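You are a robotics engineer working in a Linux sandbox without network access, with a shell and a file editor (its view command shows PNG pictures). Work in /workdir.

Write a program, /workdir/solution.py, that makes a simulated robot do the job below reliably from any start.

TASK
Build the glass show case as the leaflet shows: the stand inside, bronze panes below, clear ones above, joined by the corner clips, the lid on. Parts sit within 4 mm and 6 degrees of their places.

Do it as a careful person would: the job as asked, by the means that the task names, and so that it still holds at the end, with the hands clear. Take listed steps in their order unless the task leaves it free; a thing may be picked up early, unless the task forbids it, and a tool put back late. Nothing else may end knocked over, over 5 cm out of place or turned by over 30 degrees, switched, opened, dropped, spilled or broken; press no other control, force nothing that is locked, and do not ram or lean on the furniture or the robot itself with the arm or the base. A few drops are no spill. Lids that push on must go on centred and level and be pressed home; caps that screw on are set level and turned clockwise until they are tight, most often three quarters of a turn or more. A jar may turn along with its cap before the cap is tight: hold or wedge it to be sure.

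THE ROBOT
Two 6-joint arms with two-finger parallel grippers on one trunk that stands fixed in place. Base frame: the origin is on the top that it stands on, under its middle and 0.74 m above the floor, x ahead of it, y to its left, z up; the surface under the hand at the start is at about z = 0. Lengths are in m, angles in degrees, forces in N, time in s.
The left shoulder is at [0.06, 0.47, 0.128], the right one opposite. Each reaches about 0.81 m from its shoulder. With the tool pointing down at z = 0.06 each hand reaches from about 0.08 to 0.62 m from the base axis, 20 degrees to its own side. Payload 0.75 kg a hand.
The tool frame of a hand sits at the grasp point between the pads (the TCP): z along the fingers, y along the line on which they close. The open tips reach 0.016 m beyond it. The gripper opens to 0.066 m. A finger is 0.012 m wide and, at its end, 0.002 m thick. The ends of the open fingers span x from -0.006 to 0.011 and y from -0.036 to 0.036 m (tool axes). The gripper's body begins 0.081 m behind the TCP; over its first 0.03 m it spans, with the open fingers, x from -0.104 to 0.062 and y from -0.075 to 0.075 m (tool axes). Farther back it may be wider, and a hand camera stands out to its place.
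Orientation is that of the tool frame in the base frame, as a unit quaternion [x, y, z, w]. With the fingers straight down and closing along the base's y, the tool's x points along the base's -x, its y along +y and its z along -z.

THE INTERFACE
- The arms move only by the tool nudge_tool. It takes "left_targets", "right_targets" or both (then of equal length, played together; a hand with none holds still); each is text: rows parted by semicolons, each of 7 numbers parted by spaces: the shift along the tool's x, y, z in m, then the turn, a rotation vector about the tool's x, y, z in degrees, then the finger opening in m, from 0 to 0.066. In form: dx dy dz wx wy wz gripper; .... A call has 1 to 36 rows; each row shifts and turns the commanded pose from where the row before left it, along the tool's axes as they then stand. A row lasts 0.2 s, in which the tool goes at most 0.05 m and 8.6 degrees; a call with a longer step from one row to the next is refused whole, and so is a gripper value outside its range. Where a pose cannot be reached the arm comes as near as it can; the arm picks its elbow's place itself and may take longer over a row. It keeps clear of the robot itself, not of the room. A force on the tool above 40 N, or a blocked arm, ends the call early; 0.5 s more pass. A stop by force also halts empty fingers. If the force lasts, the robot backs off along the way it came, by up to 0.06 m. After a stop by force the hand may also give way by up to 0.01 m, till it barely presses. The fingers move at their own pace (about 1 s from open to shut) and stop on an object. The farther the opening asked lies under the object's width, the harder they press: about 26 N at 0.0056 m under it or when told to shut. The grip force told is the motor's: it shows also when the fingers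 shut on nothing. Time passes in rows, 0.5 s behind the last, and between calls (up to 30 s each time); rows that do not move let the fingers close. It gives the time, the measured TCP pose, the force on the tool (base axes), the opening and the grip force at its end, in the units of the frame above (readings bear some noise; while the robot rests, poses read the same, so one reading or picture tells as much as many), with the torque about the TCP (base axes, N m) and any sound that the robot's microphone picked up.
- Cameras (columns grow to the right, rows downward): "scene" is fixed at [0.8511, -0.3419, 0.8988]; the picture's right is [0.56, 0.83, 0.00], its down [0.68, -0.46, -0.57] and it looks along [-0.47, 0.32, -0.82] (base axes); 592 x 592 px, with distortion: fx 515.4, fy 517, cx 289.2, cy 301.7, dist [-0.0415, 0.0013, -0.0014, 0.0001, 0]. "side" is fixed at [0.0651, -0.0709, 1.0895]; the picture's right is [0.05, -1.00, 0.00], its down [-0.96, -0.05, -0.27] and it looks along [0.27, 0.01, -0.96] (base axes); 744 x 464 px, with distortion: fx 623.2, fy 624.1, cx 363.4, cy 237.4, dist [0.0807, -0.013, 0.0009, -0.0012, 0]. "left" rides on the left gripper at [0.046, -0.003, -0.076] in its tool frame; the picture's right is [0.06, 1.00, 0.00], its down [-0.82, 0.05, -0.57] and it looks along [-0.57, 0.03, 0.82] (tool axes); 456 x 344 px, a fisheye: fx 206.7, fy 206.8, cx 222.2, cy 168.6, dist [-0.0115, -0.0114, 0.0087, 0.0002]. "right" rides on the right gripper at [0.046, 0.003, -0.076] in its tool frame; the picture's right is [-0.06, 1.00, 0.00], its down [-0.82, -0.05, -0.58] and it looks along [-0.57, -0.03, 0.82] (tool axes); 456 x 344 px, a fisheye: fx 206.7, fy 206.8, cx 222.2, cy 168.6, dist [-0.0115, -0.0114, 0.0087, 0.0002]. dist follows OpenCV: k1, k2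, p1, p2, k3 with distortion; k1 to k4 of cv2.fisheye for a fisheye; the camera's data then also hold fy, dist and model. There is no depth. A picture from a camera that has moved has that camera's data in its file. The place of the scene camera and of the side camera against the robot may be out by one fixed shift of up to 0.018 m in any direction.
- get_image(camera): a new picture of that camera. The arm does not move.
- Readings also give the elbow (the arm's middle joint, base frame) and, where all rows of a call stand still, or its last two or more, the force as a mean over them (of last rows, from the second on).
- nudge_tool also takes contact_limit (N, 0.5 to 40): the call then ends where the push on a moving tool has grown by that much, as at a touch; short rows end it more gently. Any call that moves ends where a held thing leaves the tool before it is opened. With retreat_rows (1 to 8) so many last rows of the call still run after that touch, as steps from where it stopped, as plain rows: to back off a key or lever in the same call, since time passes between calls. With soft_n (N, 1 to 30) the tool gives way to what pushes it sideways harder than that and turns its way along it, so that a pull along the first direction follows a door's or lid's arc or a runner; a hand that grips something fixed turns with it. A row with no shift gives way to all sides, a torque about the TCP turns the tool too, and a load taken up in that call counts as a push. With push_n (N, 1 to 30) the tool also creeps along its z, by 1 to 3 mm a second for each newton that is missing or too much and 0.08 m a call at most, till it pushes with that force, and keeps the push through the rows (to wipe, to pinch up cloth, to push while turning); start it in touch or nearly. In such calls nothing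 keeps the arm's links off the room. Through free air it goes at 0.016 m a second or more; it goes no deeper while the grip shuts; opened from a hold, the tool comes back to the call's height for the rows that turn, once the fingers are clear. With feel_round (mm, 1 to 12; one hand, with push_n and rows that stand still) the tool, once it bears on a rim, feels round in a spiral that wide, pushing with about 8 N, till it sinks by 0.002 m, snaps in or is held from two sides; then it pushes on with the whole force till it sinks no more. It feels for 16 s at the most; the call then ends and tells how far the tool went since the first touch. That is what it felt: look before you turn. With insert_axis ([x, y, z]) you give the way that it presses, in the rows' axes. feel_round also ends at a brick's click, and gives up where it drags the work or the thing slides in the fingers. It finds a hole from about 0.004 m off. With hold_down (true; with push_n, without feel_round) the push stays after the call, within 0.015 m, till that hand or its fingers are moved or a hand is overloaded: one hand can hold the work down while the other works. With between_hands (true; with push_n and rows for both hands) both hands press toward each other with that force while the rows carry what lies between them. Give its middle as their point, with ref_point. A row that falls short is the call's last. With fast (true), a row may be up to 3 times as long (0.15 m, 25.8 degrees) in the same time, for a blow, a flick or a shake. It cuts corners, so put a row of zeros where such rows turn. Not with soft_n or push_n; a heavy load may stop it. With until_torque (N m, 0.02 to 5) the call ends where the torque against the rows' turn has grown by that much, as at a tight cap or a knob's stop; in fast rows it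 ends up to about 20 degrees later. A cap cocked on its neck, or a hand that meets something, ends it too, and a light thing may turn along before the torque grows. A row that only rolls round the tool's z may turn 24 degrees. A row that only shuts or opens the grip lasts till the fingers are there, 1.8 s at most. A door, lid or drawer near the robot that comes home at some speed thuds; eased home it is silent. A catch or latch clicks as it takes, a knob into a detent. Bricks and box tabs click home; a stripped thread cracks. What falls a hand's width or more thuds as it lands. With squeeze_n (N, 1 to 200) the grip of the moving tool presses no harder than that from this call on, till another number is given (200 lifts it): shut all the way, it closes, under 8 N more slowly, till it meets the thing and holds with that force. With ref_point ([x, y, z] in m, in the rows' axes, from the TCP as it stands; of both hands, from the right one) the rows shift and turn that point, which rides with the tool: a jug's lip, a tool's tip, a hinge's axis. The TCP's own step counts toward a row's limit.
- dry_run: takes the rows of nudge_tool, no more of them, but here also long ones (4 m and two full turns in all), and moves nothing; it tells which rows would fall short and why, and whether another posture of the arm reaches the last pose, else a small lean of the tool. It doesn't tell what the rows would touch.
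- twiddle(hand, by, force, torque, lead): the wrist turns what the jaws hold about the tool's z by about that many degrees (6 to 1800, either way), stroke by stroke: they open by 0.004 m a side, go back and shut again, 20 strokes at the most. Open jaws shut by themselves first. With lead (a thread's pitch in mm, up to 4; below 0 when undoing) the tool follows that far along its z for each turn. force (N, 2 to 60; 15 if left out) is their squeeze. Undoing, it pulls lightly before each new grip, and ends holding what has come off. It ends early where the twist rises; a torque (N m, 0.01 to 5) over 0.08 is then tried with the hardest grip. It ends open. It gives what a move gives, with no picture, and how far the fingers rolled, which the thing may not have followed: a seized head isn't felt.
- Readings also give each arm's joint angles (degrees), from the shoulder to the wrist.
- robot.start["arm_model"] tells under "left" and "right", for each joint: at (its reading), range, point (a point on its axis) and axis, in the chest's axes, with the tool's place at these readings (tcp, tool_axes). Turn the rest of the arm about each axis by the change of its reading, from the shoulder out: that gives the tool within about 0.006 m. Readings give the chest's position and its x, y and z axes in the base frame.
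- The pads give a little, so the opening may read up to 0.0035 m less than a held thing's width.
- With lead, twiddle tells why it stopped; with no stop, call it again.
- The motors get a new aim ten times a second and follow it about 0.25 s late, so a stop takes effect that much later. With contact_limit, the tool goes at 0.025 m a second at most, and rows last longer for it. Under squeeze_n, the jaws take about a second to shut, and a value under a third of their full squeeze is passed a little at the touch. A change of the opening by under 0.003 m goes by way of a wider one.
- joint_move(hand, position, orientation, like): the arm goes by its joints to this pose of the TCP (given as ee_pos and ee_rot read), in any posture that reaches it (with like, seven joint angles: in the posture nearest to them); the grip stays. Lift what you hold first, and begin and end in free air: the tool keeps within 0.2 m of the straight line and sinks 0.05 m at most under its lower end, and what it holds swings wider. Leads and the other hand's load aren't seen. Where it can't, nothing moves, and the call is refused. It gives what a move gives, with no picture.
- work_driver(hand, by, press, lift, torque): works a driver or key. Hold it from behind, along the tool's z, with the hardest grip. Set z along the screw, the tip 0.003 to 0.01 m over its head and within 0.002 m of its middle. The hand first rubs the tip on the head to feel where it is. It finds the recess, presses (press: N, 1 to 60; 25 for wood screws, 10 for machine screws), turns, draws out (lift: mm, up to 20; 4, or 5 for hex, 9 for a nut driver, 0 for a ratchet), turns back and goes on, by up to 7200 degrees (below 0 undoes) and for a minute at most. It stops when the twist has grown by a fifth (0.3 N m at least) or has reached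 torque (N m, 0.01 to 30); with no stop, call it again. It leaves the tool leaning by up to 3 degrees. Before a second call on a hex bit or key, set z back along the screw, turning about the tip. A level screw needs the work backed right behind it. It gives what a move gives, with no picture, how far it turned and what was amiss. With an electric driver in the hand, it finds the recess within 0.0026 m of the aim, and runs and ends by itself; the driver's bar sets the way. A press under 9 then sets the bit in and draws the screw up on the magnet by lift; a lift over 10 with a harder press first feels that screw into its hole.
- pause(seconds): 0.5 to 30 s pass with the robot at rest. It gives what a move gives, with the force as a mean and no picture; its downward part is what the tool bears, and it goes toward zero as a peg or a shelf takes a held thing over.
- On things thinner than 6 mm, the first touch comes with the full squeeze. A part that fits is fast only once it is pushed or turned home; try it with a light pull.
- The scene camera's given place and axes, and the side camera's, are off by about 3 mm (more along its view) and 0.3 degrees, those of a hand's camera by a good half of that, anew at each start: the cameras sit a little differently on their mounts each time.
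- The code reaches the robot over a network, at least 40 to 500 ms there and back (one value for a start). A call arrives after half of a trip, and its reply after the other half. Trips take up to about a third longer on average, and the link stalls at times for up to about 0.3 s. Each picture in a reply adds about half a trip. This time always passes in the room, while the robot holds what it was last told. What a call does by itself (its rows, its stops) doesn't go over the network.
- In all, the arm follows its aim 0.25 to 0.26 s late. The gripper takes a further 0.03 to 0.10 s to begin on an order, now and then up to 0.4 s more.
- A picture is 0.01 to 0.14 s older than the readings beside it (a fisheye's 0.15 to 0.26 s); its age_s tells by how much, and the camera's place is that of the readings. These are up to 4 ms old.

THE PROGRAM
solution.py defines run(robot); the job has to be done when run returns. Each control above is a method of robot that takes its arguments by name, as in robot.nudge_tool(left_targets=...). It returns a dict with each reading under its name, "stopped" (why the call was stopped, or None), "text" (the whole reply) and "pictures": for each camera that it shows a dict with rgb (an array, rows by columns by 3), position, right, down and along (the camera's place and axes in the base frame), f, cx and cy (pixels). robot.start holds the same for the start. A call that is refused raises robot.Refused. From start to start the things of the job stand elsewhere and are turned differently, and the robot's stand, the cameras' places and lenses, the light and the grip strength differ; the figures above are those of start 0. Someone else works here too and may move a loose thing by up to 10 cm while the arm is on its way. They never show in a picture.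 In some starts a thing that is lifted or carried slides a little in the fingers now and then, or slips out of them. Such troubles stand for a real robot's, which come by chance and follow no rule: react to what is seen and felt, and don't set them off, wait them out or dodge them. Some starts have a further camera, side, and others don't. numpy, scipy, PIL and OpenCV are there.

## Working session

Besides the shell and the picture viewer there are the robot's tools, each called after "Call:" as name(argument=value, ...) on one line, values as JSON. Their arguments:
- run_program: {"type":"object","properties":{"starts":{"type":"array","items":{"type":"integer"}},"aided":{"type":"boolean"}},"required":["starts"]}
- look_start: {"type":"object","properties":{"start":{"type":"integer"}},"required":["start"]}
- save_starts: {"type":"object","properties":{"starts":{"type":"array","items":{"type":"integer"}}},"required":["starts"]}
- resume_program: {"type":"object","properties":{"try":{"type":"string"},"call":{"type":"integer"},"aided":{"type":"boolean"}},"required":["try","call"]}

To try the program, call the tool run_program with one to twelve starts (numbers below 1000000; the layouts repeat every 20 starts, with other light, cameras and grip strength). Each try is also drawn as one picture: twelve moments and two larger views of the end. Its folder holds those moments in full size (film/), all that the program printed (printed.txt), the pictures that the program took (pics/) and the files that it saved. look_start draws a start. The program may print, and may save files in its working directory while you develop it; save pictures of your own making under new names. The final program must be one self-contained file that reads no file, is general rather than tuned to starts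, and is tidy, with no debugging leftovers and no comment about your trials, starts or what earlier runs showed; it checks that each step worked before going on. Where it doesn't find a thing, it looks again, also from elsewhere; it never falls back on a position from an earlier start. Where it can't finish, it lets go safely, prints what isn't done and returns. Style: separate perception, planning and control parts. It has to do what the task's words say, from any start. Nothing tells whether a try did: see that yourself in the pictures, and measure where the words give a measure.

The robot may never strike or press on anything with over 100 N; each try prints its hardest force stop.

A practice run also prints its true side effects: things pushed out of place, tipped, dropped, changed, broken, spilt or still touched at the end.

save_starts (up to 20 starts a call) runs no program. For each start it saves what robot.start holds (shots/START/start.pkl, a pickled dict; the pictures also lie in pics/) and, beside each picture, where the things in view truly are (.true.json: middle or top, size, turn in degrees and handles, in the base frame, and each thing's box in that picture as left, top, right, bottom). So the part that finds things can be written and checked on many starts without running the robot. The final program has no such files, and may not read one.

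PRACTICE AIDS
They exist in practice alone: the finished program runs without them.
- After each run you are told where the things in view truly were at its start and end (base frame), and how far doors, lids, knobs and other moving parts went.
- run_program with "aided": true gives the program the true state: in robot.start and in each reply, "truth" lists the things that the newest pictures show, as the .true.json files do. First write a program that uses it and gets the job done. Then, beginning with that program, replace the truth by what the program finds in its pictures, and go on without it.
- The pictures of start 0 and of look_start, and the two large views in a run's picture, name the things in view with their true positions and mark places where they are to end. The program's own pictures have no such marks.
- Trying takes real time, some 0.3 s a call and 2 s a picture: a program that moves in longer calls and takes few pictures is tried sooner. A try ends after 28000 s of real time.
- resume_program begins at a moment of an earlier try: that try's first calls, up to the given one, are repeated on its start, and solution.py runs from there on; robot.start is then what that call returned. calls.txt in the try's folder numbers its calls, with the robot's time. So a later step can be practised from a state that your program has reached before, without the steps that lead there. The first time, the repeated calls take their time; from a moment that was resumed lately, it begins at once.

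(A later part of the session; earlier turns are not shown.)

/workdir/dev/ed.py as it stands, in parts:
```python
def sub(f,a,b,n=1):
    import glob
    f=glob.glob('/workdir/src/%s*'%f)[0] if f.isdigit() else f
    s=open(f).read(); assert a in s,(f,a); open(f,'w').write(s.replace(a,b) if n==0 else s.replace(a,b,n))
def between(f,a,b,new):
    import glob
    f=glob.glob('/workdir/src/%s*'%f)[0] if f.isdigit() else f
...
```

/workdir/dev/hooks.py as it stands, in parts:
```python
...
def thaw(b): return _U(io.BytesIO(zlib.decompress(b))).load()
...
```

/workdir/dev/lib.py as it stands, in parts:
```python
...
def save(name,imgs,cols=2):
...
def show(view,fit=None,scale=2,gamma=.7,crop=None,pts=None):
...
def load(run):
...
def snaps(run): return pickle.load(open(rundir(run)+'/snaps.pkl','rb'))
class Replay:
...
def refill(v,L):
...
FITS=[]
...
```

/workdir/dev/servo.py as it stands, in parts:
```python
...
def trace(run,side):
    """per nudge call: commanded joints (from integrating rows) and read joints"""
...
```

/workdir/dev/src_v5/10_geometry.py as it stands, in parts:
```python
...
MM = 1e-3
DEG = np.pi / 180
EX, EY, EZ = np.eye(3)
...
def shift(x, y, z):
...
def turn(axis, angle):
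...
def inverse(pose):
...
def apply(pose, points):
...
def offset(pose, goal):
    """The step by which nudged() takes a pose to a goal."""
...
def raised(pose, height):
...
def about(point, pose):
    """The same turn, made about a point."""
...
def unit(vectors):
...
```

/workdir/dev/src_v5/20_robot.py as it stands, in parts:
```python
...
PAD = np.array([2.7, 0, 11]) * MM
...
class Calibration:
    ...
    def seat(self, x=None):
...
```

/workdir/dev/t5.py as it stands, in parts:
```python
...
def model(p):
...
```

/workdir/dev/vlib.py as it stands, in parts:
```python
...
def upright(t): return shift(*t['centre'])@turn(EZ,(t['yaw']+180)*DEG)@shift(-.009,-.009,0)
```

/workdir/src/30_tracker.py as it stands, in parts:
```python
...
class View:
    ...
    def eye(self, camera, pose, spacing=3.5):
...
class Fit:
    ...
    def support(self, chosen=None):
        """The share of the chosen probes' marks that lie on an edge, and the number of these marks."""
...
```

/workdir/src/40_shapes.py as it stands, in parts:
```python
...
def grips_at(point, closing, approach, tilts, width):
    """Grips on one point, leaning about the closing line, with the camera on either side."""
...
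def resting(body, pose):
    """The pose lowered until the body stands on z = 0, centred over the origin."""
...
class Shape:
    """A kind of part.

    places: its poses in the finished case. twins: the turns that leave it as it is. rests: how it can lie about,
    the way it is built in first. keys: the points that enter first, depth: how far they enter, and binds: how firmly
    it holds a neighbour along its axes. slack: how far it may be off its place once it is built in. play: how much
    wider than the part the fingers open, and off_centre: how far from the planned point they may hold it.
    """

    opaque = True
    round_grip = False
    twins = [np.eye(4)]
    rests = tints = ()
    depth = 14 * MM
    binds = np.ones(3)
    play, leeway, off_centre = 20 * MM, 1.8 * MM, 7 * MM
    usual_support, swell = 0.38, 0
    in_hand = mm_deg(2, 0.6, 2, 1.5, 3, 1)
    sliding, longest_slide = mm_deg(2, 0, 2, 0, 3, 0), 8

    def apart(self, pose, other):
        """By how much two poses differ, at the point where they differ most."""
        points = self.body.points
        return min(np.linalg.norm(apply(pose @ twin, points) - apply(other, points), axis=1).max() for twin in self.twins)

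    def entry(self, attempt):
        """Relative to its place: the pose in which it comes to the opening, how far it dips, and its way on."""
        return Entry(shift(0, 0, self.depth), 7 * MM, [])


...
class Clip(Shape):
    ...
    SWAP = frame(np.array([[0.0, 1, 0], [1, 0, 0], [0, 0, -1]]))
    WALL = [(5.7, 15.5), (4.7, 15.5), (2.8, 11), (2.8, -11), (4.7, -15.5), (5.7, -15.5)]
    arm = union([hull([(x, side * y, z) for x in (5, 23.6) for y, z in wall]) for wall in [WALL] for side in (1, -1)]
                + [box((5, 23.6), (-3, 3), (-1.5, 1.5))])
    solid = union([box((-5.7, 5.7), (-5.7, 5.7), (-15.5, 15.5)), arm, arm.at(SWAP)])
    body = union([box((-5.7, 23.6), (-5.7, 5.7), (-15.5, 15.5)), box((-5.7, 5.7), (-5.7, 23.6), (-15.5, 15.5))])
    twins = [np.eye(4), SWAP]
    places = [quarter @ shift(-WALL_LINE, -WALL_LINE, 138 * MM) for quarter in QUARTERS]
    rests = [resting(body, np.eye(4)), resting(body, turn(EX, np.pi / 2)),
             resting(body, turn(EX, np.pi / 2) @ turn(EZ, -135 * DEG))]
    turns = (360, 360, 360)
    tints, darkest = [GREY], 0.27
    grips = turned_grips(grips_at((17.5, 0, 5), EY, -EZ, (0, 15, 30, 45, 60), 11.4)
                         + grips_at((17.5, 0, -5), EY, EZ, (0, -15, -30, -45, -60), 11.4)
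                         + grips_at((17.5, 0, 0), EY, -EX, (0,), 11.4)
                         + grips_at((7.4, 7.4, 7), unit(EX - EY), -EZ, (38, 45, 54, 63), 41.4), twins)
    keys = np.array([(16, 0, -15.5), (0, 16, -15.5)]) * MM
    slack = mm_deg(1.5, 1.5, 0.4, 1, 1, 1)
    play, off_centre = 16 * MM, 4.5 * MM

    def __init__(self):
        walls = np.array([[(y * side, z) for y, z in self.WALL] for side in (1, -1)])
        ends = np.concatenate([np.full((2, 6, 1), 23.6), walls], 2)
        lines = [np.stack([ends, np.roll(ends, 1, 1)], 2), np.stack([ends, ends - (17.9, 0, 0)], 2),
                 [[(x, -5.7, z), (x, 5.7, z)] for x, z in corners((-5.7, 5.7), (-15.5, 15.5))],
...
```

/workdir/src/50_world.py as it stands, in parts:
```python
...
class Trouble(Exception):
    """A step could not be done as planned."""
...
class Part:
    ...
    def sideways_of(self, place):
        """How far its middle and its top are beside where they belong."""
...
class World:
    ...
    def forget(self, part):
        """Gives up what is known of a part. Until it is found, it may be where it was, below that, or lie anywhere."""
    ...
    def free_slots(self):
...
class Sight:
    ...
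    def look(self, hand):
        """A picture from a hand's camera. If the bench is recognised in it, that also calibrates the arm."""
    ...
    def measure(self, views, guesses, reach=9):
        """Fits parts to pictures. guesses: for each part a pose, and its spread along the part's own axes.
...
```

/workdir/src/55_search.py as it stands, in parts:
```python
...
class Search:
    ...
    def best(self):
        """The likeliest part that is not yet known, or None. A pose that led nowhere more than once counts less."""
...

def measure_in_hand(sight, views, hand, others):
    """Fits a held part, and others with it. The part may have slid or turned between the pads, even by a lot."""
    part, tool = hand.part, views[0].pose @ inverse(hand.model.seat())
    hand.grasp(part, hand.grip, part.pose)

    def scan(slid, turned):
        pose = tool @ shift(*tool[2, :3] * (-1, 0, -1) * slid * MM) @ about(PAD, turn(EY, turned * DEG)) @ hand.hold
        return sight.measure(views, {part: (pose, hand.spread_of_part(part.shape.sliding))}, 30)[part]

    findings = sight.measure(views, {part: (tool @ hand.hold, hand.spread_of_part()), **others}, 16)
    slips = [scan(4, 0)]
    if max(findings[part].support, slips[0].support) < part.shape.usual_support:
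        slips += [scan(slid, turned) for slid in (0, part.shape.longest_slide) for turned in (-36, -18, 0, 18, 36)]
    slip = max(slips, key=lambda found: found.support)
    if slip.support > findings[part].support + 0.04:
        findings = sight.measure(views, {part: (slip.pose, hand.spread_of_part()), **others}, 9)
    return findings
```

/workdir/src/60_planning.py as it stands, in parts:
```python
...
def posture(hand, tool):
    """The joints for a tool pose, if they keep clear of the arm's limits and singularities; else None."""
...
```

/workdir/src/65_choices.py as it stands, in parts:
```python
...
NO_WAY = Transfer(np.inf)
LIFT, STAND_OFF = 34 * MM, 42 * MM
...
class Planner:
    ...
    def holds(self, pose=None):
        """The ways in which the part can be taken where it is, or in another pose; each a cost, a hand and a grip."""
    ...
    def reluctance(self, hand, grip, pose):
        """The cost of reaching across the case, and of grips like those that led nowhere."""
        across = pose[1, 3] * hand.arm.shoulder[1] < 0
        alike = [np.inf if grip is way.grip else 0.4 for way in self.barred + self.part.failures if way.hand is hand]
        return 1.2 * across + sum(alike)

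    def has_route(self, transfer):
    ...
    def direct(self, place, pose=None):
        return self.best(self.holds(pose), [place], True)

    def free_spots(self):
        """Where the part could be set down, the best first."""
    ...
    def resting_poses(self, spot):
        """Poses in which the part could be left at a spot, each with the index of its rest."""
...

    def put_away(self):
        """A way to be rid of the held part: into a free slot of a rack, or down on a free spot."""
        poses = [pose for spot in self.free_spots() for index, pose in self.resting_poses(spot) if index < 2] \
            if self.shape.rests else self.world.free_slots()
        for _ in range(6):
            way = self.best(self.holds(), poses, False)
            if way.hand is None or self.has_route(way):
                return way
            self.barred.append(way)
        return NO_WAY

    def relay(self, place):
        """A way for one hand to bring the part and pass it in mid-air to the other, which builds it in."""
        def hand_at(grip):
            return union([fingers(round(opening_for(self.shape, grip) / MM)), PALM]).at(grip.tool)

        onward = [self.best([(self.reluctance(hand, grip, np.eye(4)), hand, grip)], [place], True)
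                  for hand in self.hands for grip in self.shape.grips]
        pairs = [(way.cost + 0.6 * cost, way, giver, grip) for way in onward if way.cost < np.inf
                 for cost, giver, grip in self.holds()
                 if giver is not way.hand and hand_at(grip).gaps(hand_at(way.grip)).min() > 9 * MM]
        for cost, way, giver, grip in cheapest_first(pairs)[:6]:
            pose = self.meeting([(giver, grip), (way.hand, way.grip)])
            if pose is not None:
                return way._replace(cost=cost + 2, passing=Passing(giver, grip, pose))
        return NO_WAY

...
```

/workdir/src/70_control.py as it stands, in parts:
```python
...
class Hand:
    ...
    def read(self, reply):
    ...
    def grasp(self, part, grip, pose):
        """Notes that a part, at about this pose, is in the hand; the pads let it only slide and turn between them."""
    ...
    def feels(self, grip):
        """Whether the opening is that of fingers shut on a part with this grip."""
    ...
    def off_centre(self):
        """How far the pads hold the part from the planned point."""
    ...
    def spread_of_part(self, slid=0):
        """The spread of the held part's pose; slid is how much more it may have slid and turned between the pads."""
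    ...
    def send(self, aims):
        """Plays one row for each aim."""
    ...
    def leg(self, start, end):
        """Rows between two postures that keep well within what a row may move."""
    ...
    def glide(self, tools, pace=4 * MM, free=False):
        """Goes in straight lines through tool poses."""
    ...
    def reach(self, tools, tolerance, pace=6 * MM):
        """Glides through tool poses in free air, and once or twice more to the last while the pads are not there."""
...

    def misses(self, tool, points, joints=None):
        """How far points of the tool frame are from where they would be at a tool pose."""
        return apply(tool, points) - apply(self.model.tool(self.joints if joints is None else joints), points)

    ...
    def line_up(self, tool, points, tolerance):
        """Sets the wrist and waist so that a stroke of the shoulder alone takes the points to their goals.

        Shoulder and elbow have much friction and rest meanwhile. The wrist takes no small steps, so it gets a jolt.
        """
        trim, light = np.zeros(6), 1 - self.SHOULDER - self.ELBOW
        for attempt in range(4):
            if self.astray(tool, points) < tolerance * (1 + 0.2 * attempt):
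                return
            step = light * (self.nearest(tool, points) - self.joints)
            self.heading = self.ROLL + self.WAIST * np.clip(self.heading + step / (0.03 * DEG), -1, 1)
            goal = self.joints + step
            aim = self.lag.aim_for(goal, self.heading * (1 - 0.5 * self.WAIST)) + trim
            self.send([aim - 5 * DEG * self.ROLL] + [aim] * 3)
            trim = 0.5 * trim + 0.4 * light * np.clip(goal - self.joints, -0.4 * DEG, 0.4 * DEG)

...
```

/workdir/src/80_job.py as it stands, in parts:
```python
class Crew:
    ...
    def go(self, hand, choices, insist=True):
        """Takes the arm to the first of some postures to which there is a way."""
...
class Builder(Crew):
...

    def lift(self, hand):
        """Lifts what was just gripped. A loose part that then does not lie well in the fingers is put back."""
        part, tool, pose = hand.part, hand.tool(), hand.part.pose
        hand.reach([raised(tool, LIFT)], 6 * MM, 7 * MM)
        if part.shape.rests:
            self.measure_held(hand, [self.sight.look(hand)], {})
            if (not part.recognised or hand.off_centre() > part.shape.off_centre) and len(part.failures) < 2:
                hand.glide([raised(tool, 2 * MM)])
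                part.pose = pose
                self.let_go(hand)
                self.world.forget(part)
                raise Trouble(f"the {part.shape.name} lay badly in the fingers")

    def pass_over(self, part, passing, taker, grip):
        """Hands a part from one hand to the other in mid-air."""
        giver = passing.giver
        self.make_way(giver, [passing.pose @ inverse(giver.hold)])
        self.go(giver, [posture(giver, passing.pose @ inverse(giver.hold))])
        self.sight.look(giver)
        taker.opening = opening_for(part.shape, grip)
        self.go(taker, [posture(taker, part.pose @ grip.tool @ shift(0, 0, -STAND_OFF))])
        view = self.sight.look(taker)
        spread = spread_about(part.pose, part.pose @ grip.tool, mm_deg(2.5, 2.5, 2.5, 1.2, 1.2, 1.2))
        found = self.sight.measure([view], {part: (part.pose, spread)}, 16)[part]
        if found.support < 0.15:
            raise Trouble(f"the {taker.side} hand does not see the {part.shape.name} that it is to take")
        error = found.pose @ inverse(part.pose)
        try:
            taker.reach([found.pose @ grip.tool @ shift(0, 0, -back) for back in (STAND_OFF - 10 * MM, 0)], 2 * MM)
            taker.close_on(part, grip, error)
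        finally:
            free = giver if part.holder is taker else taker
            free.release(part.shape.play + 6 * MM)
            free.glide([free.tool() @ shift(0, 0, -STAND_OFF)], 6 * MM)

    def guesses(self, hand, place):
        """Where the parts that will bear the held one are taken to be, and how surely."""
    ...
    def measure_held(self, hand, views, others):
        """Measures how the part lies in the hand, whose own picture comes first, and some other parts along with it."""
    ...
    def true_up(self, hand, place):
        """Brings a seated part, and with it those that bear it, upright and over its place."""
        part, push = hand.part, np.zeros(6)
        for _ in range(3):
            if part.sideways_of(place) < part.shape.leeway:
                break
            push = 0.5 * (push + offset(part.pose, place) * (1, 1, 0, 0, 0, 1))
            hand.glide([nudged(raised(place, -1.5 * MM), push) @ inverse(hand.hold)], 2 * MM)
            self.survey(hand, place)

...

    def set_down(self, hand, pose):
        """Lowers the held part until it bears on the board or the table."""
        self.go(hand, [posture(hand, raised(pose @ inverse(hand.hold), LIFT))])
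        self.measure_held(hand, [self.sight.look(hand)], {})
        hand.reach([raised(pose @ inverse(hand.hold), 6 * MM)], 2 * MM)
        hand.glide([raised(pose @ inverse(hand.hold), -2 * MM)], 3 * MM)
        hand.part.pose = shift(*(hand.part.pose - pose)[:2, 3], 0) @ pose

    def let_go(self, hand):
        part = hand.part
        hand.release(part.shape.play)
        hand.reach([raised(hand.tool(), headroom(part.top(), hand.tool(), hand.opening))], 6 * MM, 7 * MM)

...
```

View /workdir/v/a.png

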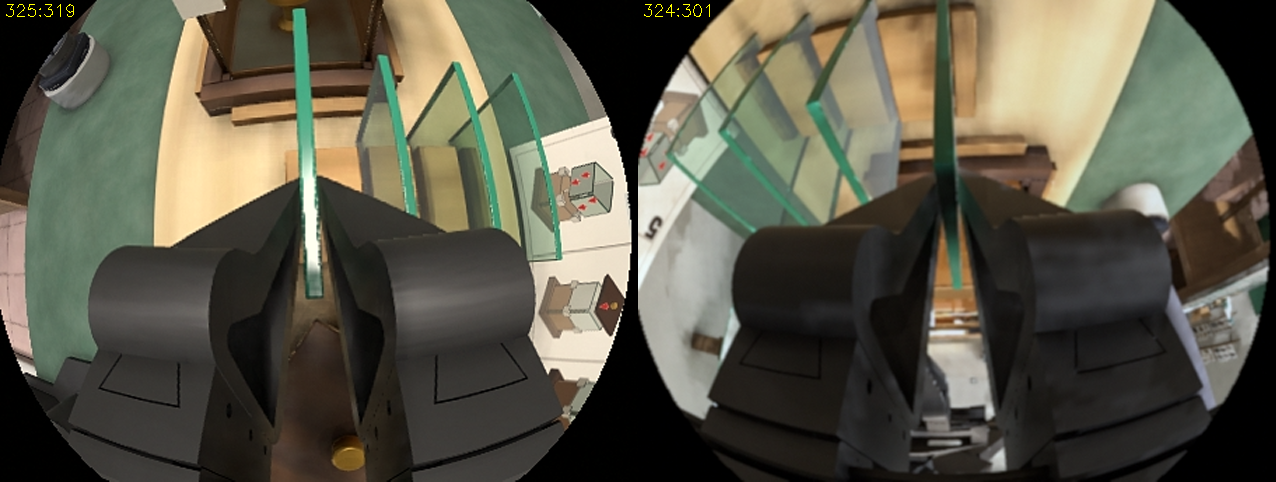

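```bash
cd /workdir; sed -n 1,286p src/30_tracker.py
```

```text
# ======================================================================================
# Perception: pictures, and fitting edge models to them
# ======================================================================================

WHITE, GREY, TAN, GREEN, BROWN, BRASS, AMBER, AQUA = np.array(
    [(0.08, 0.06), (0.17, 0.07), (0.44, 0.18), (0.01, 0.45), (0.45, -0.05), (1.1, 0.75), (0.9, 0.12), (-0.2, 0.8)])
TINT_AXES = np.array([(1, -1.25), (0, 2.5), (-1, -1.25)], np.float32)


def tints(colours):
    """How warm and how green colours are, whatever the light and shade."""
    return np.log(colours + 10) @ TINT_AXES


def white_balance(picture):
    """The gains on red, green and blue that give a camera's tan board and green table their usual tints."""
    colours = cv2.blur(np.asarray(picture["rgb"])[..., :3].astype(np.float32), (3, 3))[::2, ::2].reshape(-1, 3)
    found, edges = tints(colours[colours.max(1) < 240]), np.arange(-0.255, 0.26, 0.01)
    tan, green = (cv2.GaussianBlur(np.histogram2d(*(found - tint).T, [edges, edges])[0], (0, 0), 2.5) for tint in (TAN, GREEN))
    casts = corners(edges[:-1] + 0.005, edges[:-1] + 0.005)
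    scores = np.log(tan + 0.2).ravel() + np.log(green + 0.2).ravel() - ((casts / (0.2, 0.1)) ** 2).sum(1) / 2
    return np.exp(-casts[scores.argmax()] @ np.linalg.pinv(TINT_AXES)).astype(np.float32)


def cue(tint=WHITE, leaving=0.0, brighter=0.0, anyhow=0.0):
    """What marks an edge on the way outward: the colour leaves a tint, gets brighter, or changes anyhow."""
    return np.r_[tint, leaving, brighter, anyhow]


ANY, BRIGHTER = cue(anyhow=1), cue(brighter=1)


class View:
    """One picture, with its lens, the camera's pose in the case frame and what blocks its sight."""

    def __init__(self, picture, gains=None):
        self.gains = white_balance(picture) if gains is None else gains
        self.rgb = (np.asarray(picture["rgb"])[..., :3] + np.float32(10)) * self.gains - 10
        self.smooth = cv2.GaussianBlur(self.rgb, (0, 0), 0.6)
        self.size = np.array(self.rgb.shape[1::-1])
        self.focal = np.array([picture["f"], picture.get("fy", picture["f"])], float)
        self.centre = np.array([picture["cx"], picture["cy"]], float)
        self.dist = np.r_[np.asarray(picture.get("dist", []), float), np.zeros(5)]
        self.fisheye = picture.get("model") == "fisheye"
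        left, _, right = np.linalg.svd(np.array([picture["right"], picture["down"], picture["along"]], float).T)
        self.read_pose = frame(left @ right, picture["position"])
        self.pose, self.spread, self.located = self.read_pose, None, False
        self.hand = self.blockers = None

    def project(self, points, pose=None):
        pose = self.pose if pose is None else pose
        local = (points - pose[:3, 3]) @ pose[:3, :3]
        k = self.dist
        if self.fisheye:
            radius = np.hypot(local[..., 0], local[..., 1]) + 1e-12
            angle = np.arctan2(radius, local[..., 2])
            a2 = np.minimum(angle ** 2, 1.5)
            bent = angle * (1 + a2 * (k[0] + a2 * (k[1] + a2 * (k[2] + a2 * k[3]))))
            flat = local[..., :2] * (bent / radius)[..., None]
        else:
            x, y = np.moveaxis(local[..., :2] / np.maximum(local[..., 2:], 1e-3), -1, 0)
            r2 = np.minimum(x * x + y * y, 1.5)
            gain = 1 + r2 * (k[0] + r2 * (k[1] + r2 * k[4]))
            flat = np.stack([x * gain + 2 * k[2] * x * y + k[3] * (r2 + 2 * x * x),
                             y * gain + 2 * k[3] * x * y + k[2] * (r2 + 2 * y * y)], -1)
        return flat * self.focal + self.centre

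    def rays(self, pixels):
        """Unit lines of sight through pixels, in the case frame."""
        flat = (np.asarray(pixels, float) - self.centre) / self.focal
        bent = np.linalg.norm(flat, axis=-1) + 1e-12
        k, true = self.dist, bent
        for _ in range(5):
            a2 = np.minimum(true ** 2, 1.5)
            higher = k[2] + a2 * k[3] if self.fisheye else k[4]
            true = bent / (1 + a2 * (k[0] + a2 * (k[1] + a2 * higher)))
        angle = true if self.fisheye else np.arctan(true)
        local = np.concatenate([flat * (np.sin(angle) / bent)[..., None], np.cos(angle)[..., None]], -1)
        return local @ self.pose[:3, :3].T

    def inside(self, pixels, margin=4):
        good = ((pixels >= margin) & (pixels <= self.size - 1 - margin)).all(-1)
        if self.fisheye:
            good &= np.linalg.norm(pixels - self.centre, axis=-1) < 0.49 * self.size[0] - margin
        return good

    def sees(self, points, hiders=None, pose=None):
        """Which points are in the picture and hidden neither by the robot nor by the hiders."""
        pose = self.pose if pose is None else pose
        good = self.inside(self.project(points, pose))
        if self.blockers is not None:
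            good[good] = ~self.blockers.hides(np.zeros(3), apply(inverse(pose), points[good]), 1.2 * MM)
        if hiders is not None:
            good[good] = ~hiders.hides(pose[:3, 3], points[good], -0.35 * MM)
        return good

    def doubt(self, spread, distance):
        """By how many pixels things at that distance may be off, for a spread of the camera's pose."""
        return self.focal[0] * np.sqrt((spread[:3] ** 2).sum() / distance ** 2 + (spread[3:] ** 2).sum())

    def eye(self, camera, pose, spacing=3.5):
        return Eye(apply(inverse(pose), camera[:3, 3]), spacing / self.focal[0])

    def information(self, camera, shape, pose, hiders):
        """How well a picture from that camera pose would fix a shape's pose, along the shape's own axes."""
        eye = self.eye(camera, pose, 7)
        marks = shape.marks(eye)
        marks = marks[self.sees(apply(pose, marks.points), hiders, camera)]
        sight = marks.points - eye.point
        across = unit(np.cross(marks.tangents, sight)) * self.focal[0] / np.linalg.norm(sight, axis=1, keepdims=True)
        rows = np.einsum("ni,nij->nj", across, swing(marks.points))
        return 0.4 * (rows.T * marks.weights) @ rows

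    def colours(self, pixels, image=None):
        image = self.smooth if image is None else image
        flat = np.asarray(pixels, np.float32).reshape(-1, 2)
        count = len(flat)
        grid = np.zeros((count // 1000 + 1, 1000, 2), np.float32)
        grid.reshape(-1, 2)[:count] = flat
        values = cv2.remap(image, grid, None, cv2.INTER_LINEAR, borderMode=cv2.BORDER_REPLICATE)
        return values.reshape(-1, *image.shape[2:])[:count].reshape(*np.shape(pixels)[:-1], *image.shape[2:])


class Marks:
    """Points on a shape's edges, each with the change of colour expected on crossing it outward."""

    def __init__(self, points, tangents, outward, contrast, weights):
        count = len(points)
        self.points, self.tangents, self.outward = (np.broadcast_to(v, (count, 3)) for v in (points, tangents, outward))
        self.contrast, self.weights = np.broadcast_to(contrast, (count, len(ANY))), np.broadcast_to(weights, count)

    def fields(self):
        return self.points, self.tangents, self.outward, self.contrast, self.weights

    def __getitem__(self, chosen):
        return Marks(*(field[chosen] for field in self.fields()))

    def __add__(self, other):
        return Marks(*map(np.concatenate, zip(self.fields(), other.fields())))


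class Eye:
    """A camera's place in a shape's frame; it lays marks on edges, evenly spread as it sees them."""

    def __init__(self, point, spacing):
        self.point, self.spacing = point, spacing

    def lines(self, ends, outward=EZ, contrast=ANY, weights=1.0):
        ends = np.reshape(ends, (-1, 2, 3))
        sight = ends - self.point
        swept = np.arccos(np.clip(unit(sight).prod(1).sum(1), -1, 1))
        counts = np.rint(swept / self.spacing).astype(int)
        line = np.repeat(np.arange(len(ends)), counts)
        angle = (np.arange(len(line)) - (np.cumsum(counts) - counts)[line] + 0.5) / counts[line] * swept[line]
        shares = np.linalg.norm(sight, axis=2)[line, ::-1] * np.sin(np.c_[swept[line] - angle, angle])
        marks = Marks(ends[:, 0], unit(ends[:, 1] - ends[:, 0]), outward, contrast, weights)[line]
        marks.points = np.einsum("ne,nei->ni", shares, ends[line]) / shares.sum(1, keepdims=True)
        return marks

    def circle(self, radius, height, contrast=ANY, weight=1.0):
        count = 2 * np.pi * radius / np.linalg.norm(self.point - height * EZ) / self.spacing
        points = ring(radius, height, int(np.clip(count, 8, 80)))
        outward = unit(points * (1, 1, 0))
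        return Marks(points, np.cross(EZ, outward), outward, contrast, weight)

    def outline(self, marks, body, creases=0.0):
        """Those of the marks that have the body on one side only; with a weight for creases, also those seen on its surface."""
        sight = marks.points - self.point
        across = unit(np.cross(marks.tangents, sight))
        one, other = (body.hides(self.point, self.point + 3 * (sight + side * 0.45 * MM * across)) for side in (1, -1))
        marks.outward = across * np.where(one, -1, 1)[:, None]
        if not creases:
            return marks[one != other]
        inner = marks[one & other & ~body.hides(self.point, marks.points, -0.35 * MM)]
        return marks[one != other] + Marks(inner.points, inner.tangents, inner.outward, ANY, creases)


class Probe:
    """The edges found in a picture across one shape's marks."""

    PEAKS = 4

    def __init__(self, view, shape, camera, pose, swell, hiders, reach):
        self.view = view
        marks = shape.marks(view.eye(camera, pose))
        marks = marks[view.sees(apply(pose, marks.points), hiders, camera)]
        self.points, self.weights = marks.points, marks.weights
        self.pixels, along, out = (view.project(apply(pose, marks.points + 0.1 * MM * step), camera)
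                                   for step in (0, marks.tangents, marks.outward))
        along = unit(along - self.pixels)
        normals = along[:, ::-1] * (1, -1)
        self.normals = normals * np.where(((out - self.pixels) * normals).sum(1) < 0, -1, 1)[:, None]
        self.pixels = self.pixels + swell * self.normals
        self.offsets, self.strengths = self.find_edges(along, marks.contrast, reach)

    def find_edges(self, along, contrast, reach):
        steps = np.arange(-reach - 2, reach + 3)
        line = self.pixels[:, None] + steps[:, None] * self.normals[:, None]
        profile = sum(self.view.colours(line + side * along[:, None]) for side in (-1.3, 0, 1.3)) / 3
        strangeness = np.linalg.norm(tints(profile) - contrast[:, None, :2], axis=-1)
        slope = (profile[:, 2:] - profile[:, :-2]) / 2
        light = np.exp(np.log((profile[:, 2:] + profile[:, :-2]) / 2 + 10).mean(-1))
        by_tint = (strangeness[:, 2:] - strangeness[:, :-2]) / 2 * light ** 2 / maximum_filter1d(light, 7)
        changes = np.stack([by_tint, slope.mean(-1), np.sqrt((slope ** 2).mean(-1))], -1)
        response = (changes * contrast[:, None, 2:]).sum(-1) * self.view.inside(line[:, 1:-1], 2)
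        before, middle, after = response[:, :-2], response[:, 1:-1], response[:, 2:]
        level = np.where((middle > before) & (middle >= after) & (middle > 0), middle / (light[:, 1:-1] + 20), 0)
        places = steps[2:-2] + (before - after) / np.minimum(before - 2 * middle + after, -1e-6) / 2
        best = np.argsort(-level, axis=1)[:, :self.PEAKS + reach // 8]
        level = np.take_along_axis(level, best, 1)
        return np.clip(np.take_along_axis(places, best, 1), -99, 99), level ** 2 / (level ** 2 + 0.045 ** 2)

    def travel(self, camera, pose, swell):
        """How far the marks move across their edges when camera and shape take these poses."""
        return ((self.view.project(apply(pose, self.points), camera) - self.pixels) * self.normals).sum(1) + swell


Sighting = collections.namedtuple("Sighting", "view shape camera pose swell", defaults=(np.eye(4), 0))


class Fit:
    """Finds the parameters x (a priori standard normal) for which shapes lie on the edges in pictures.

    layout(x) lists sightings: a shape in a view, the poses of camera and shape, and by how many pixels blur swells
    the shape. hiders(x) is the body that may hide marks.
    """

    CLUTTER = 0.15
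    TRUST = 0.3

    def __init__(self, layout, size, hiders, reaches=(8, 3), tries=1500):
        self.x = np.zeros(size)
        for index, reach in enumerate(reaches):
            body = hiders(self.x)
            self.probes = [Probe(*sighting, body, reach) for sighting in layout(self.x)]
            self.offsets, self.strengths, self.weights = (
                np.concatenate([getattr(probe, name) for probe in self.probes])
                for name in ("offsets", "strengths", "weights"))
            self.slopes = np.stack([
                np.concatenate([probe.travel(*sighting[2:]) for probe, sighting in zip(self.probes, layout(self.x + step))]) / 0.01
                for step in 0.01 * np.eye(size)], 1)
            widths = [w for w in (8.0, 4.0, 2.5) if w < reach / 3] + [1.5, 1.1, 0.8, 0.7, 0.7]
            seeds = self.seeds(tries, reach, widths[0]) if index == 0 and tries else np.zeros((1, size))
            step = self.climb(seeds, widths)
            self.misses = self.offsets - (self.slopes @ step)[:, None]
            self.x = self.x + step
        self.covariance = np.linalg.inv(self.information + np.eye(size))

    def seeds(self, tries, reach, width):
        """The most promising of many steps drawn from the prior."""
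        grid = np.arange(-reach - 4, reach + 5)
        table = (self.strengths[..., None] * np.exp(-0.5 * ((self.offsets[..., None] - grid) / width) ** 2)).sum(1)
        table = (self.weights[:, None] * np.log(self.CLUTTER + np.minimum(table, 1))).astype(np.float32)
        random = np.random.default_rng(0)
        steps = random.normal(size=(tries, len(self.x))) * random.uniform(0.3, 1.4, (tries, 1))
        steps[0] = 0
        some = slice(None, None, len(table) // 400 + 1)
        cells = np.clip(np.rint(steps @ self.slopes[some].T).astype(int) - grid[0], 0, len(grid) - 1)
        scores = table[some][np.arange(cells.shape[1]), cells].sum(1)
        return steps[np.r_[0, np.argsort(-scores)[:11]]]

    def climb(self, steps, widths):
        """Improves each step while narrowing what counts as a hit; gives the best one."""
        for width in np.repeat(widths, 2):
            misses = self.offsets - (steps @ self.slopes.T)[..., None]
            hits = self.strengths * np.exp(-0.5 * (misses / width) ** 2)
            total = hits.sum(-1)
            scores = self.TRUST * np.log(self.CLUTTER + np.minimum(total, 1)) @ self.weights
            scores -= 0.5 * ((self.x + steps) ** 2).sum(1)
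            share = self.TRUST * self.weights / (self.CLUTTER + total) / width ** 2
            information = (self.slopes.T * (share * total)[:, None]) @ self.slopes
            pull = (share * (hits * misses).sum(-1)) @ self.slopes - self.x - steps
            steps = steps + np.linalg.solve(information + np.eye(len(self.x)), pull[..., None])[..., 0]
        best = scores.argmax()
        self.information, self.score = information[best], scores[best]
        return steps[best]

    def support(self, chosen=None):
        """The share of the chosen probes' marks that lie on an edge, and the number of these marks."""
        ends = np.cumsum([len(probe.points) for probe in self.probes])
        owner = np.searchsorted(ends, np.arange(ends[-1]), side="right")
        taken = self.weights * (1 if chosen is None else np.isin(owner, chosen))
        hit = (self.strengths * np.exp(-0.5 * (self.misses / 0.9) ** 2)).max(1, initial=0)
        return (taken @ hit) / (taken.sum() + 1e-9), taken.sum()
```

```bash
cd /workdir; cp -r src dev/src_v6; cat dev/ed.py; python3 - <<'E'
exec(open('dev/ed.py').read())
sub('40','''    rests = [resting(body, np.eye(4)), resting(body, turn(EX, np.pi / 2)),
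             resting(body, turn(EX, np.pi / 2) @ turn(EZ, -135 * DEG))]
    turns = (360, 360, 360)''','''    rests = [resting(body, np.eye(4)), resting(body, turn(EX, np.pi / 2)), resting(body, turn(EX, -np.pi / 2)),
             resting(body, turn(EX, np.pi / 2) @ turn(EZ, -135 * DEG))]
    turns = (360, 360, 360, 360)''')
sub('40','''                         + grips_at((7.4, 7.4, 7), unit(EX - EY), -EZ, (38, 45, 54, 63), 41.4), twins)
''','''                         + grips_at((9, 0, 4), EX, -EZ, (36, 45, 54, 63), 29.3)
                         + grips_at((9, 0, -4), EX, EZ, (-36, -45, -54, -63), 29.3)
                         + grips_at((7.4, 7.4, 7), unit(EX - EY), -EZ, (38, 45, 54, 63), 41.4), twins)
    widest_grip = 12 * MM
''')
sub('40','''    play, leeway, off_centre = 20 * MM, 1.8 * MM, 7 * MM
''','''    play, leeway, off_centre, widest_grip = 20 * MM, 1.8 * MM, 7 * MM, np.inf
''')
sub('40','''    wider than the part the fingers open, and off_centre: how far from the planned point they may hold it.
''','''    wider than the part the fingers open, and off_centre: how far from the planned point they may hold it. Grips wider
    than widest_grip only serve to set the part upright.
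''')
sub('65','''        return self.best(self.holds(pose), [place], True)
''','''        return self.best([hold for hold in self.holds(pose) if hold[2].width < self.shape.widest_grip], [place], True)
''')
sub('65','''        """The cost of reaching across the case, and of grips like those that led nowhere."""''','''        """The cost of reaching across the case, of a makeshift grip, and of grips like those that led nowhere."""''')
sub('65','''        return 1.2 * across + sum(alike)''','''        return 1.2 * across + (grip.width > self.shape.widest_grip) + sum(alike)''')
between('65','    def put_away(self):','    def relay(','''    def put_away(self):
        """A way to be rid of the held part: into a free slot of a rack, or down on a free spot, if need be as it hangs."""
        options = [self.world.free_slots()]
        if self.shape.rests:
            spots, hanging = self.free_spots(), resting(self.shape.body, turn(EY, np.pi) @ self.part.holder.hold)
            options = [[pose for spot in spots for index, pose in self.resting_poses(spot) if index < 2]]
            options += [[shift(*spot) @ turn(EZ, yaw * DEG) @ raised(hanging, drop) for spot in spots for yaw in range(0, 360, 45)]
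                        for drop in (0, 5 * MM, 12 * MM)]
        for poses in options:
            for _ in range(6):
                way = self.best(self.holds(), poses, False)
                if way.hand is None:
                    break
                if self.has_route(way):
                    return way
                self.barred.append(way)
        return NO_WAY

''')
sub('70','''            self.send([aim - 5 * DEG * self.ROLL] + [aim] * 3)''','''            self.send(self.leg(self.aim, aim - 5 * DEG * self.ROLL) + [aim] * 3)''')
sub('70','''    def misses(self, tool, points, joints=None):''','''    def lower(self, tool):
        """Sinks to a tool pose stage by stage, but no farther once something bears the hand up."""
        for height in np.array([22, 15, 10, 5, 0]) * MM:
            before = self.tool()[2, 3]
            self.glide([raised(tool, height)], 3 * MM)
            if self.tool()[2, 3] > max(tool[2, 3] + height + 5 * MM, before - 4 * MM):
                return

    def misses(self, tool, points, joints=None):''')
between('80','    def lift(self, hand):','    def pass_over(','''    def lift(self, hand):
        """Lifts what was just gripped. A part that then does not lie well in the fingers is put back."""
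        part, tool, pose = hand.part, hand.tool(), hand.part.pose
        hand.reach([raised(tool, LIFT)], 6 * MM, 7 * MM)
        if not self.holds_well(hand) and len(part.failures) < 2:
            hand.lower(tool)
            part.pose = pose
            self.let_go(hand)
            self.world.forget(part)
            raise Trouble(f"the {part.shape.name} lay badly in the fingers")

    def holds_well(self, hand):
        part, view = hand.part, self.sight.look(hand)
        if isinstance(part.shape, Pane):
            return not dangles(self.sight, view, hand)
        self.measure_held(hand, [view], {})
        return hand.feels(hand.grip) and part.recognised and hand.off_centre() < part.shape.off_centre

''')
between('80','    def set_down(self, hand, pose):','    def let_go(','''    def set_down(self, hand, pose):
        """Lowers the held part until it bears on the board or the table."""
        planned = hand.hold
        self.go(hand, [posture(hand, raised(pose @ inverse(planned), LIFT))])
        hold = hand.hold if self.holds_well(hand) else planned
        hand.lower(raised(pose @ inverse(hold), -2 * MM))
        hand.part.pose = shift(*(hand.part.pose - pose)[:2, 3], 0) @ pose

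''')
sub('80','''            if part.sideways_of(place) < part.shape.leeway:''','''            if part.sideways_of(place) < part.shape.leeway or not self.guesses(hand, place):''')
between('55','def measure_in_hand(','@@END@@','') if 0 else None
s=open('src/55_search.py').read()
s=s[:s.index('def measure_in_hand(')]+'''def measure_in_hand(sight, views, hand, others):
    """Fits a held part, and others with it. The part may have slid or turned between the pads, even by a lot."""
    part, tool = hand.part, views[0].pose @ inverse(hand.model.seat())
    hand.grasp(part, hand.grip, part.pose)

    def scan(slid, turned):
        pose = tool @ shift(*tool[2, :3] * (-1, 0, -1) * slid * MM) @ about(PAD, turn(EY, turned * DEG)) @ hand.hold
        return sight.measure(views, {part: (pose, hand.spread_of_part(part.shape.sliding))}, 30)[part]

    def merit(found):
        """A slip has to show the more plainly the larger it is, above all if it is not the way that things fall."""
        step = offset(tool @ shift(*PAD), found.pose @ inverse(hand.hold) @ shift(*PAD))
        return found.support - 0.01 * np.hypot(*step[:2]) / MM - 0.002 * (abs(step[2]) / MM + np.linalg.norm(step[3:]) / DEG)

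    findings = sight.measure(views, {part: (tool @ hand.hold, hand.spread_of_part()), **others}, 16)
    slips = [scan(4, 0)]
    if max(findings[part].support, merit(slips[0])) < part.shape.usual_support:
        slips += [scan(slid, turned) for slid in (0, part.shape.longest_slide) for turned in (-36, -18, 0, 18, 36)]
    slip = max(slips, key=merit)
    if merit(slip) > merit(findings[part]) + 0.04:
        findings = sight.measure(views, {part: (slip.pose, hand.spread_of_part()), **others}, 9)
    return findings


def dangles(sight, view, hand):
    """Whether a held pane, which the hand's camera sees edge on, has slid right down to the fingertips."""
    part, pose = hand.part, view.pose @ inverse(hand.model.seat()) @ hand.hold
    held, slid = (sight.measure([view], {part: (raised(pose, -drop), 0.6 * hand.spread_of_part())})[part] for drop in (0, 20 * MM))
    return slid.support > held.support + 0.16
'''
open('src/55_search.py','w').write(s)
E
grep -n "def offset" -A6 src/10_geometry.py; (python3 dev/slidetest.py '020_start34[02]' 2 > /tmp/a.txt &  python3 dev/slidetest.py '019_start32[5]' 1 > /tmp/b.txt; wait); cat /tmp/a.txt /tmp/b.txt
```

```text
def sub(f,a,b,n=1):
    import glob
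    f=glob.glob('/workdir/src/%s*'%f)[0] if f.isdigit() else f
    s=open(f).read(); assert a in s,(f,a); open(f,'w').write(s.replace(a,b) if n==0 else s.replace(a,b,n))
def between(f,a,b,new):
    import glob
    f=glob.glob('/workdir/src/%s*'%f)[0] if f.isdigit() else f
    s=open(f).read();i=s.index(a);j=len(s) if b is None else s.index(b,i);open(f,'w').write(s[:i]+new+s[j:])
75:def offset(pose, goal):
76-    """The step by which nudged() takes a pose to a goal."""
77-    return np.r_[goal[:3, 3] - pose[:3, 3], Rotation.from_matrix(goal[:3, :3] @ pose[:3, :3].T).as_rotvec()]
78-
79-
80-def raised(pose, height):
81-    return shift(0, 0, height) @ pose
340 98 bronze pane 2 err 9 9 2 sup 0.56 0.56 0.63 slid 15 3
340 162 bronze pane 2 err 13 2 3 sup 0.43 0.50 0.49 slid 4 -2
340 168 bronze pane 2 err 12 12 17 sup 0.49 0.49 0.43 slid 15 -2
340 417 clear pane 2 err 1 1 14 sup 0.62 0.62 0.57 slid 17 -0
stand 9 bad [0 0 0] median [2.01 2.01 1.39 0.35 0.   0.  ]
bronze pane 18 bad [3 2 1] median [ 1.08  1.08  1.51  1.44  0.26 -0.05]
clip 20 bad [0 0 0] median [0.93 0.93 1.08 0.49 0.   0.  ]
clear pane 17 bad [0 0 1] median [ 0.55  0.55  0.69  0.61  0.44 -0.01]
lid 5 bad [0 0 0] median [0.81 0.81 0.88 0.63 0.   0.  ]
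325 30 stand 1 err 1 1 5 sup 0.59 0.59 0.59 slid 1 -13
325 104 bronze pane 2 err 1 1 5 sup 0.57 0.57 0.54 slid 10 6
325 110 bronze pane 2 err 1 1 16 sup 0.60 0.60 0.52 slid 19 -11
325 327 clear pane 2 err 24 1 1 sup 0.43 0.77 0.76 slid 4 2
325 333 clear pane 2 err 27 1 1 sup 0.44 0.80 0.80 slid 0 -2
325 338 clear pane 2 err 26 1 1 sup 0.47 0.79 0.79 slid 8 -14
325 343 clear pane 2 err 26 1 1 sup 0.48 0.80 0.80 slid 13 0
325 348 clear pane 2 err 27 2 2 sup 0.48 0.78 0.78 slid 15 2
325 353 clear pane 2 err 25 2 2 sup 0.44 0.79 0.79 slid 9 5
325 363 clear pane 2 err 24 2 2 sup 0.39 0.73 0.73 slid 13 4
325 369 clear pane 2 err 18 2 3 sup 0.41 0.75 0.71 slid 7 2
325 375 clear pane 2 err 21 3 3 sup 0.39 0.73 0.73 slid 4 -9
325 380 clear pane 2 err 19 2 2 sup 0.38 0.75 0.73 slid 5 -1
325 385 clear pane 2 err 17 2 3 sup 0.33 0.68 0.65 slid 1 1
325 390 clear pane 2 err 19 2 2 sup 0.29 0.66 0.66 slid 15 5
325 399 clear pane 2 err 18 1 1 sup 0.33 0.77 0.77 slid 3 0
325 404 clear pane 2 err 12 1 1 sup 0.55 0.76 0.75 slid 8 3
325 410 clear pane 2 err 10 1 1 sup 0.54 0.72 0.72 slid 9 4
325 416 clear pane 2 err 10 1 1 sup 0.54 0.72 0.72 slid 17 -9
325 421 clear pane 2 err 11 1 1 sup 0.53 0.72 0.71 slid 7 4
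325 426 clear pane 2 err 9 1 2 sup 0.51 0.70 0.69 slid 7 -6
stand 7 bad [0 0 1] median [1.04 1.04 1.26 0.43 0.   0.  ]
bronze pane 17 bad [0 0 2] median [1.   1.   1.24 0.36 0.16 0.03]
clip 21 bad [0 0 0] median [1.25 1.25 1.25 0.38 0.   0.  ]
clear pane 18 bad [18  0  0] median [19.11  1.39  1.49  1.76  0.94  0.81]
```

```bash
cd /workdir; cat > dev/holdjumps.py <<'E'
# usage: holdjumps.py glob : surveys in which the hold jumped; redone with the present code
exec(open('dev/lib.py').read())
TR={'stand':'display stand','clip':'corner clip','lid':'case lid'}
CEN={'stand':(0,0,.034),'clip':(.009,.009,0),'lid':(0,0,.0215)}
for d in sorted(glob.glob('runs/'+sys.argv[1])):
    want=[];prev=np.zeros(6)
    for l in open(d+'/trace.txt'):
        w=l.split()
        if w[1]=='FETCH': prev=np.zeros(6)
        if w[1]=='hold':
            h=np.array(w[2:],float)
            if np.linalg.norm((h-prev)[:3])>3.5 or abs(h-prev)[4]>6: want.append(int(w[0]))
            prev=h
    if not want: continue
    L=load(d);pl=np.array([t for l in L for t in (l[2].get('truth') or []) if t['name']=='case plinth'][0]['centre'])*(1,1,0);last=None
    for tag,i,b in snaps(d):
        if tag!='measure' or i==last or i not in want: continue
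        ROBOT=Replay(L,i);S,views,guesses,*rest=thaw(b);p=next(iter(guesses));last=i
        if p.holder is None: continue
        for v in views: refill(v,L)
        T=[t for v in views for t in (L[v.index][2].get('truth') or []) if t['name']==TR.get(p.shape.name,p.shape.name)]
        err=lambda pose:min([np.linalg.norm(np.array(t['centre'])-pl-apply(pose,CEN.get(p.shape.name,(0,0,.0545)))) for t in T],default=np.nan)/MM
        others={q:g for q,g in guesses.items() if q is not p};e0=err(guesses[p][0]);f0=S.measure(views,guesses,*rest)[p];f1=measure_in_hand(S,views,p.holder,others)[p]
        print(d[-3:],i,p.shape.name,len(views),'err prior %.0f plain %.0f new %.0f'%(e0,err(f0.pose),err(f1.pose)),'sup %.2f %.2f'%(f0.support,f1.support),flush=True)
E
(python3 dev/holdjumps.py '020_start34*' > /tmp/a.txt & python3 dev/holdjumps.py '020_start3[56]*' > /tmp/b.txt; wait); cat /tmp/a.txt /tmp/b.txt
```

```text
340 94 bronze pane 2 err prior 1 plain 2 new 2 sup 0.58 0.58
340 159 bronze pane 2 err prior 1 plain 1 new 1 sup 0.46 0.46
340 162 bronze pane 2 err prior 8 plain 13 new 2 sup 0.43 0.50
340 165 bronze pane 2 err prior 2 plain 2 new 2 sup 0.45 0.45
340 168 bronze pane 2 err prior 7 plain 12 new 12 sup 0.49 0.49
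340 184 bronze pane 2 err prior 11 plain 2 new 2 sup 0.65 0.65
341 32 stand 2 err prior 4 plain 1 new 1 sup 0.53 0.53
341 119 bronze pane 2 err prior 1 plain 1 new 12 sup 0.43 0.51
341 347 clip 1 err prior 0 plain 3 new 3 sup 0.52 0.52
342 226 clip 1 err prior 2 plain 2 new 5 sup 0.37 0.55
342 244 clip 1 err prior 2 plain 1 new 1 sup 0.41 0.41
342 263 clip 1 err prior 2 plain 1 new 1 sup 0.29 0.29
342 281 clip 1 err prior 2 plain 1 new 1 sup 0.32 0.32
345 86 bronze pane 2 err prior 1 plain 1 new 1 sup 0.64 0.64
345 227 clip 2 err prior 3 plain 1 new 1 sup 0.60 0.60
345 448 lid 2 err prior 6 plain 1 new 1 sup 0.68 0.68
346 33 stand 2 err prior 3 plain 2 new 2 sup 0.51 0.51
346 195 bronze pane 2 err prior 3 plain 4 new 9 sup 0.59 0.68
346 198 bronze pane 2 err prior 10 plain 10 new 3 sup 0.59 0.72
346 330 clear pane 2 err prior 0 plain 2 new 2 sup 0.64 0.64
346 429 clear pane 2 err prior 1 plain 1 new 1 sup 0.53 0.53
346 434 clear pane 2 err prior 25 plain 23 new 23 sup 0.46 0.46
346 438 clear pane 2 err prior 11 plain 11 new 11 sup 0.48 0.48
346 449 clear pane 2 err prior 1 plain 1 new 1 sup 0.63 0.63
346 475 clear pane 2 err prior 11 plain 6 new 4 sup 0.41 0.48
348 82 bronze pane 2 err prior 4 plain 1 new 1 sup 0.62 0.62
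348 89 bronze pane 2 err prior 1 plain 2 new 8 sup 0.53 0.62
348 93 bronze pane 2 err prior 8 plain 12 new 12 sup 0.60 0.60
348 99 bronze pane 2 err prior 12 plain 18 new 18 sup 0.56 0.56
348 104 bronze pane 2 err prior 22 plain 23 new 23 sup 0.57 0.57
348 107 bronze pane 2 err prior 15 plain 16 new 16 sup 0.53 0.53
348 110 bronze pane 2 err prior 2 plain 2 new 2 sup 0.57 0.57
348 119 bronze pane 2 err prior 13 plain 10 new 10 sup 0.51 0.51
348 126 bronze pane 2 err prior 25 plain 26 new 36 sup 0.46 0.56
348 131 bronze pane 2 err prior 36 plain 37 new 41 sup 0.44 0.50
348 134 bronze pane 2 err prior 35 plain 35 new 26 sup 0.34 0.55
348 139 bronze pane 2 err prior 27 plain 27 new 27 sup 0.48 0.48
348 145 bronze pane 2 err prior 10 plain 11 new 1 sup 0.53 0.67
348 157 bronze pane 2 err prior 2 plain 2 new 4 sup 0.57 0.62
348 354 clip 2 err prior 7 plain 7 new 1 sup 0.16 0.24
348 356 clip 1 err prior 2 plain 3 new 11 sup 0.12 0.39
349 128 bronze pane 2 err prior 1 plain 1 new 8 sup 0.54 0.52
354 104 bronze pane 2 err prior 5 plain 1 new 1 sup 0.69 0.69
354 473 clear pane 2 err prior 1 plain 4 new 4 sup 0.56 0.56
359 478 lid 2 err prior 5 plain 1 new 1 sup 0.60 0.60
362 153 bronze pane 2 err prior 0 plain 0 new 0 sup 0.54 0.54
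362 364 clip 2 err prior 3 plain 1 new 1 sup 0.45 0.45
362 403 clip 2 err prior 7 plain 7 new 7 sup 0.21 0.21
362 406 clip 1 err prior 7 plain 3 new 3 sup 0.31 0.31
```

```bash
cd /workdir; cat > dev/slipview.py <<'E'
# usage: slipview.py run:start:call ... : watcher's view with the plain fit and with the chosen fit
exec(open('dev/lib.py').read())
ims=[]
for a in sys.argv[1:]:
    run,c=a.rsplit(':',1);L=load(run)
    tag,i,b=next(s for s in snaps(run) if s[0]=='measure' and s[1]==int(c))
    ROBOT=Replay(L,i);S,views,guesses,*rest=thaw(b);p=next(iter(guesses))
    for v in views: refill(v,L)
    f0=S.measure(views,guesses,*rest)[p];F=FITS[-1];print(a,[np.round(F.support([k]),2) for k in (0,1)],end=' ');ims.append(show(views[1],F,1.4,1))
    measure_in_hand(S,views,p.holder,{q:g for q,g in guesses.items() if q is not p});F=FITS[-1];print([np.round(F.support([k]),2) for k in (0,1)]);ims.append(show(views[1],F,1.4,1))
save('v/a.png',ims,2)
E
python3 dev/slipview.py 20:348:89 20:341:119 20:346:195
```

```text
20:348:89 [array([ 0.53, 81.  ]), array([ 0.54, 43.5 ])] [array([ 0.65, 57.  ]), array([ 0.58, 43.  ])]
20:341:119 [array([ 0.31, 92.5 ]), array([ 0.8, 28.5])] [array([ 0.44, 44.5 ]), array([ 0.63, 23.5 ])]
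20:346:195 [array([ 0.63, 48.5 ]), array([ 0.56, 45.  ])] [array([ 0.67, 32.  ]), array([ 0.68, 45.5 ])]
```

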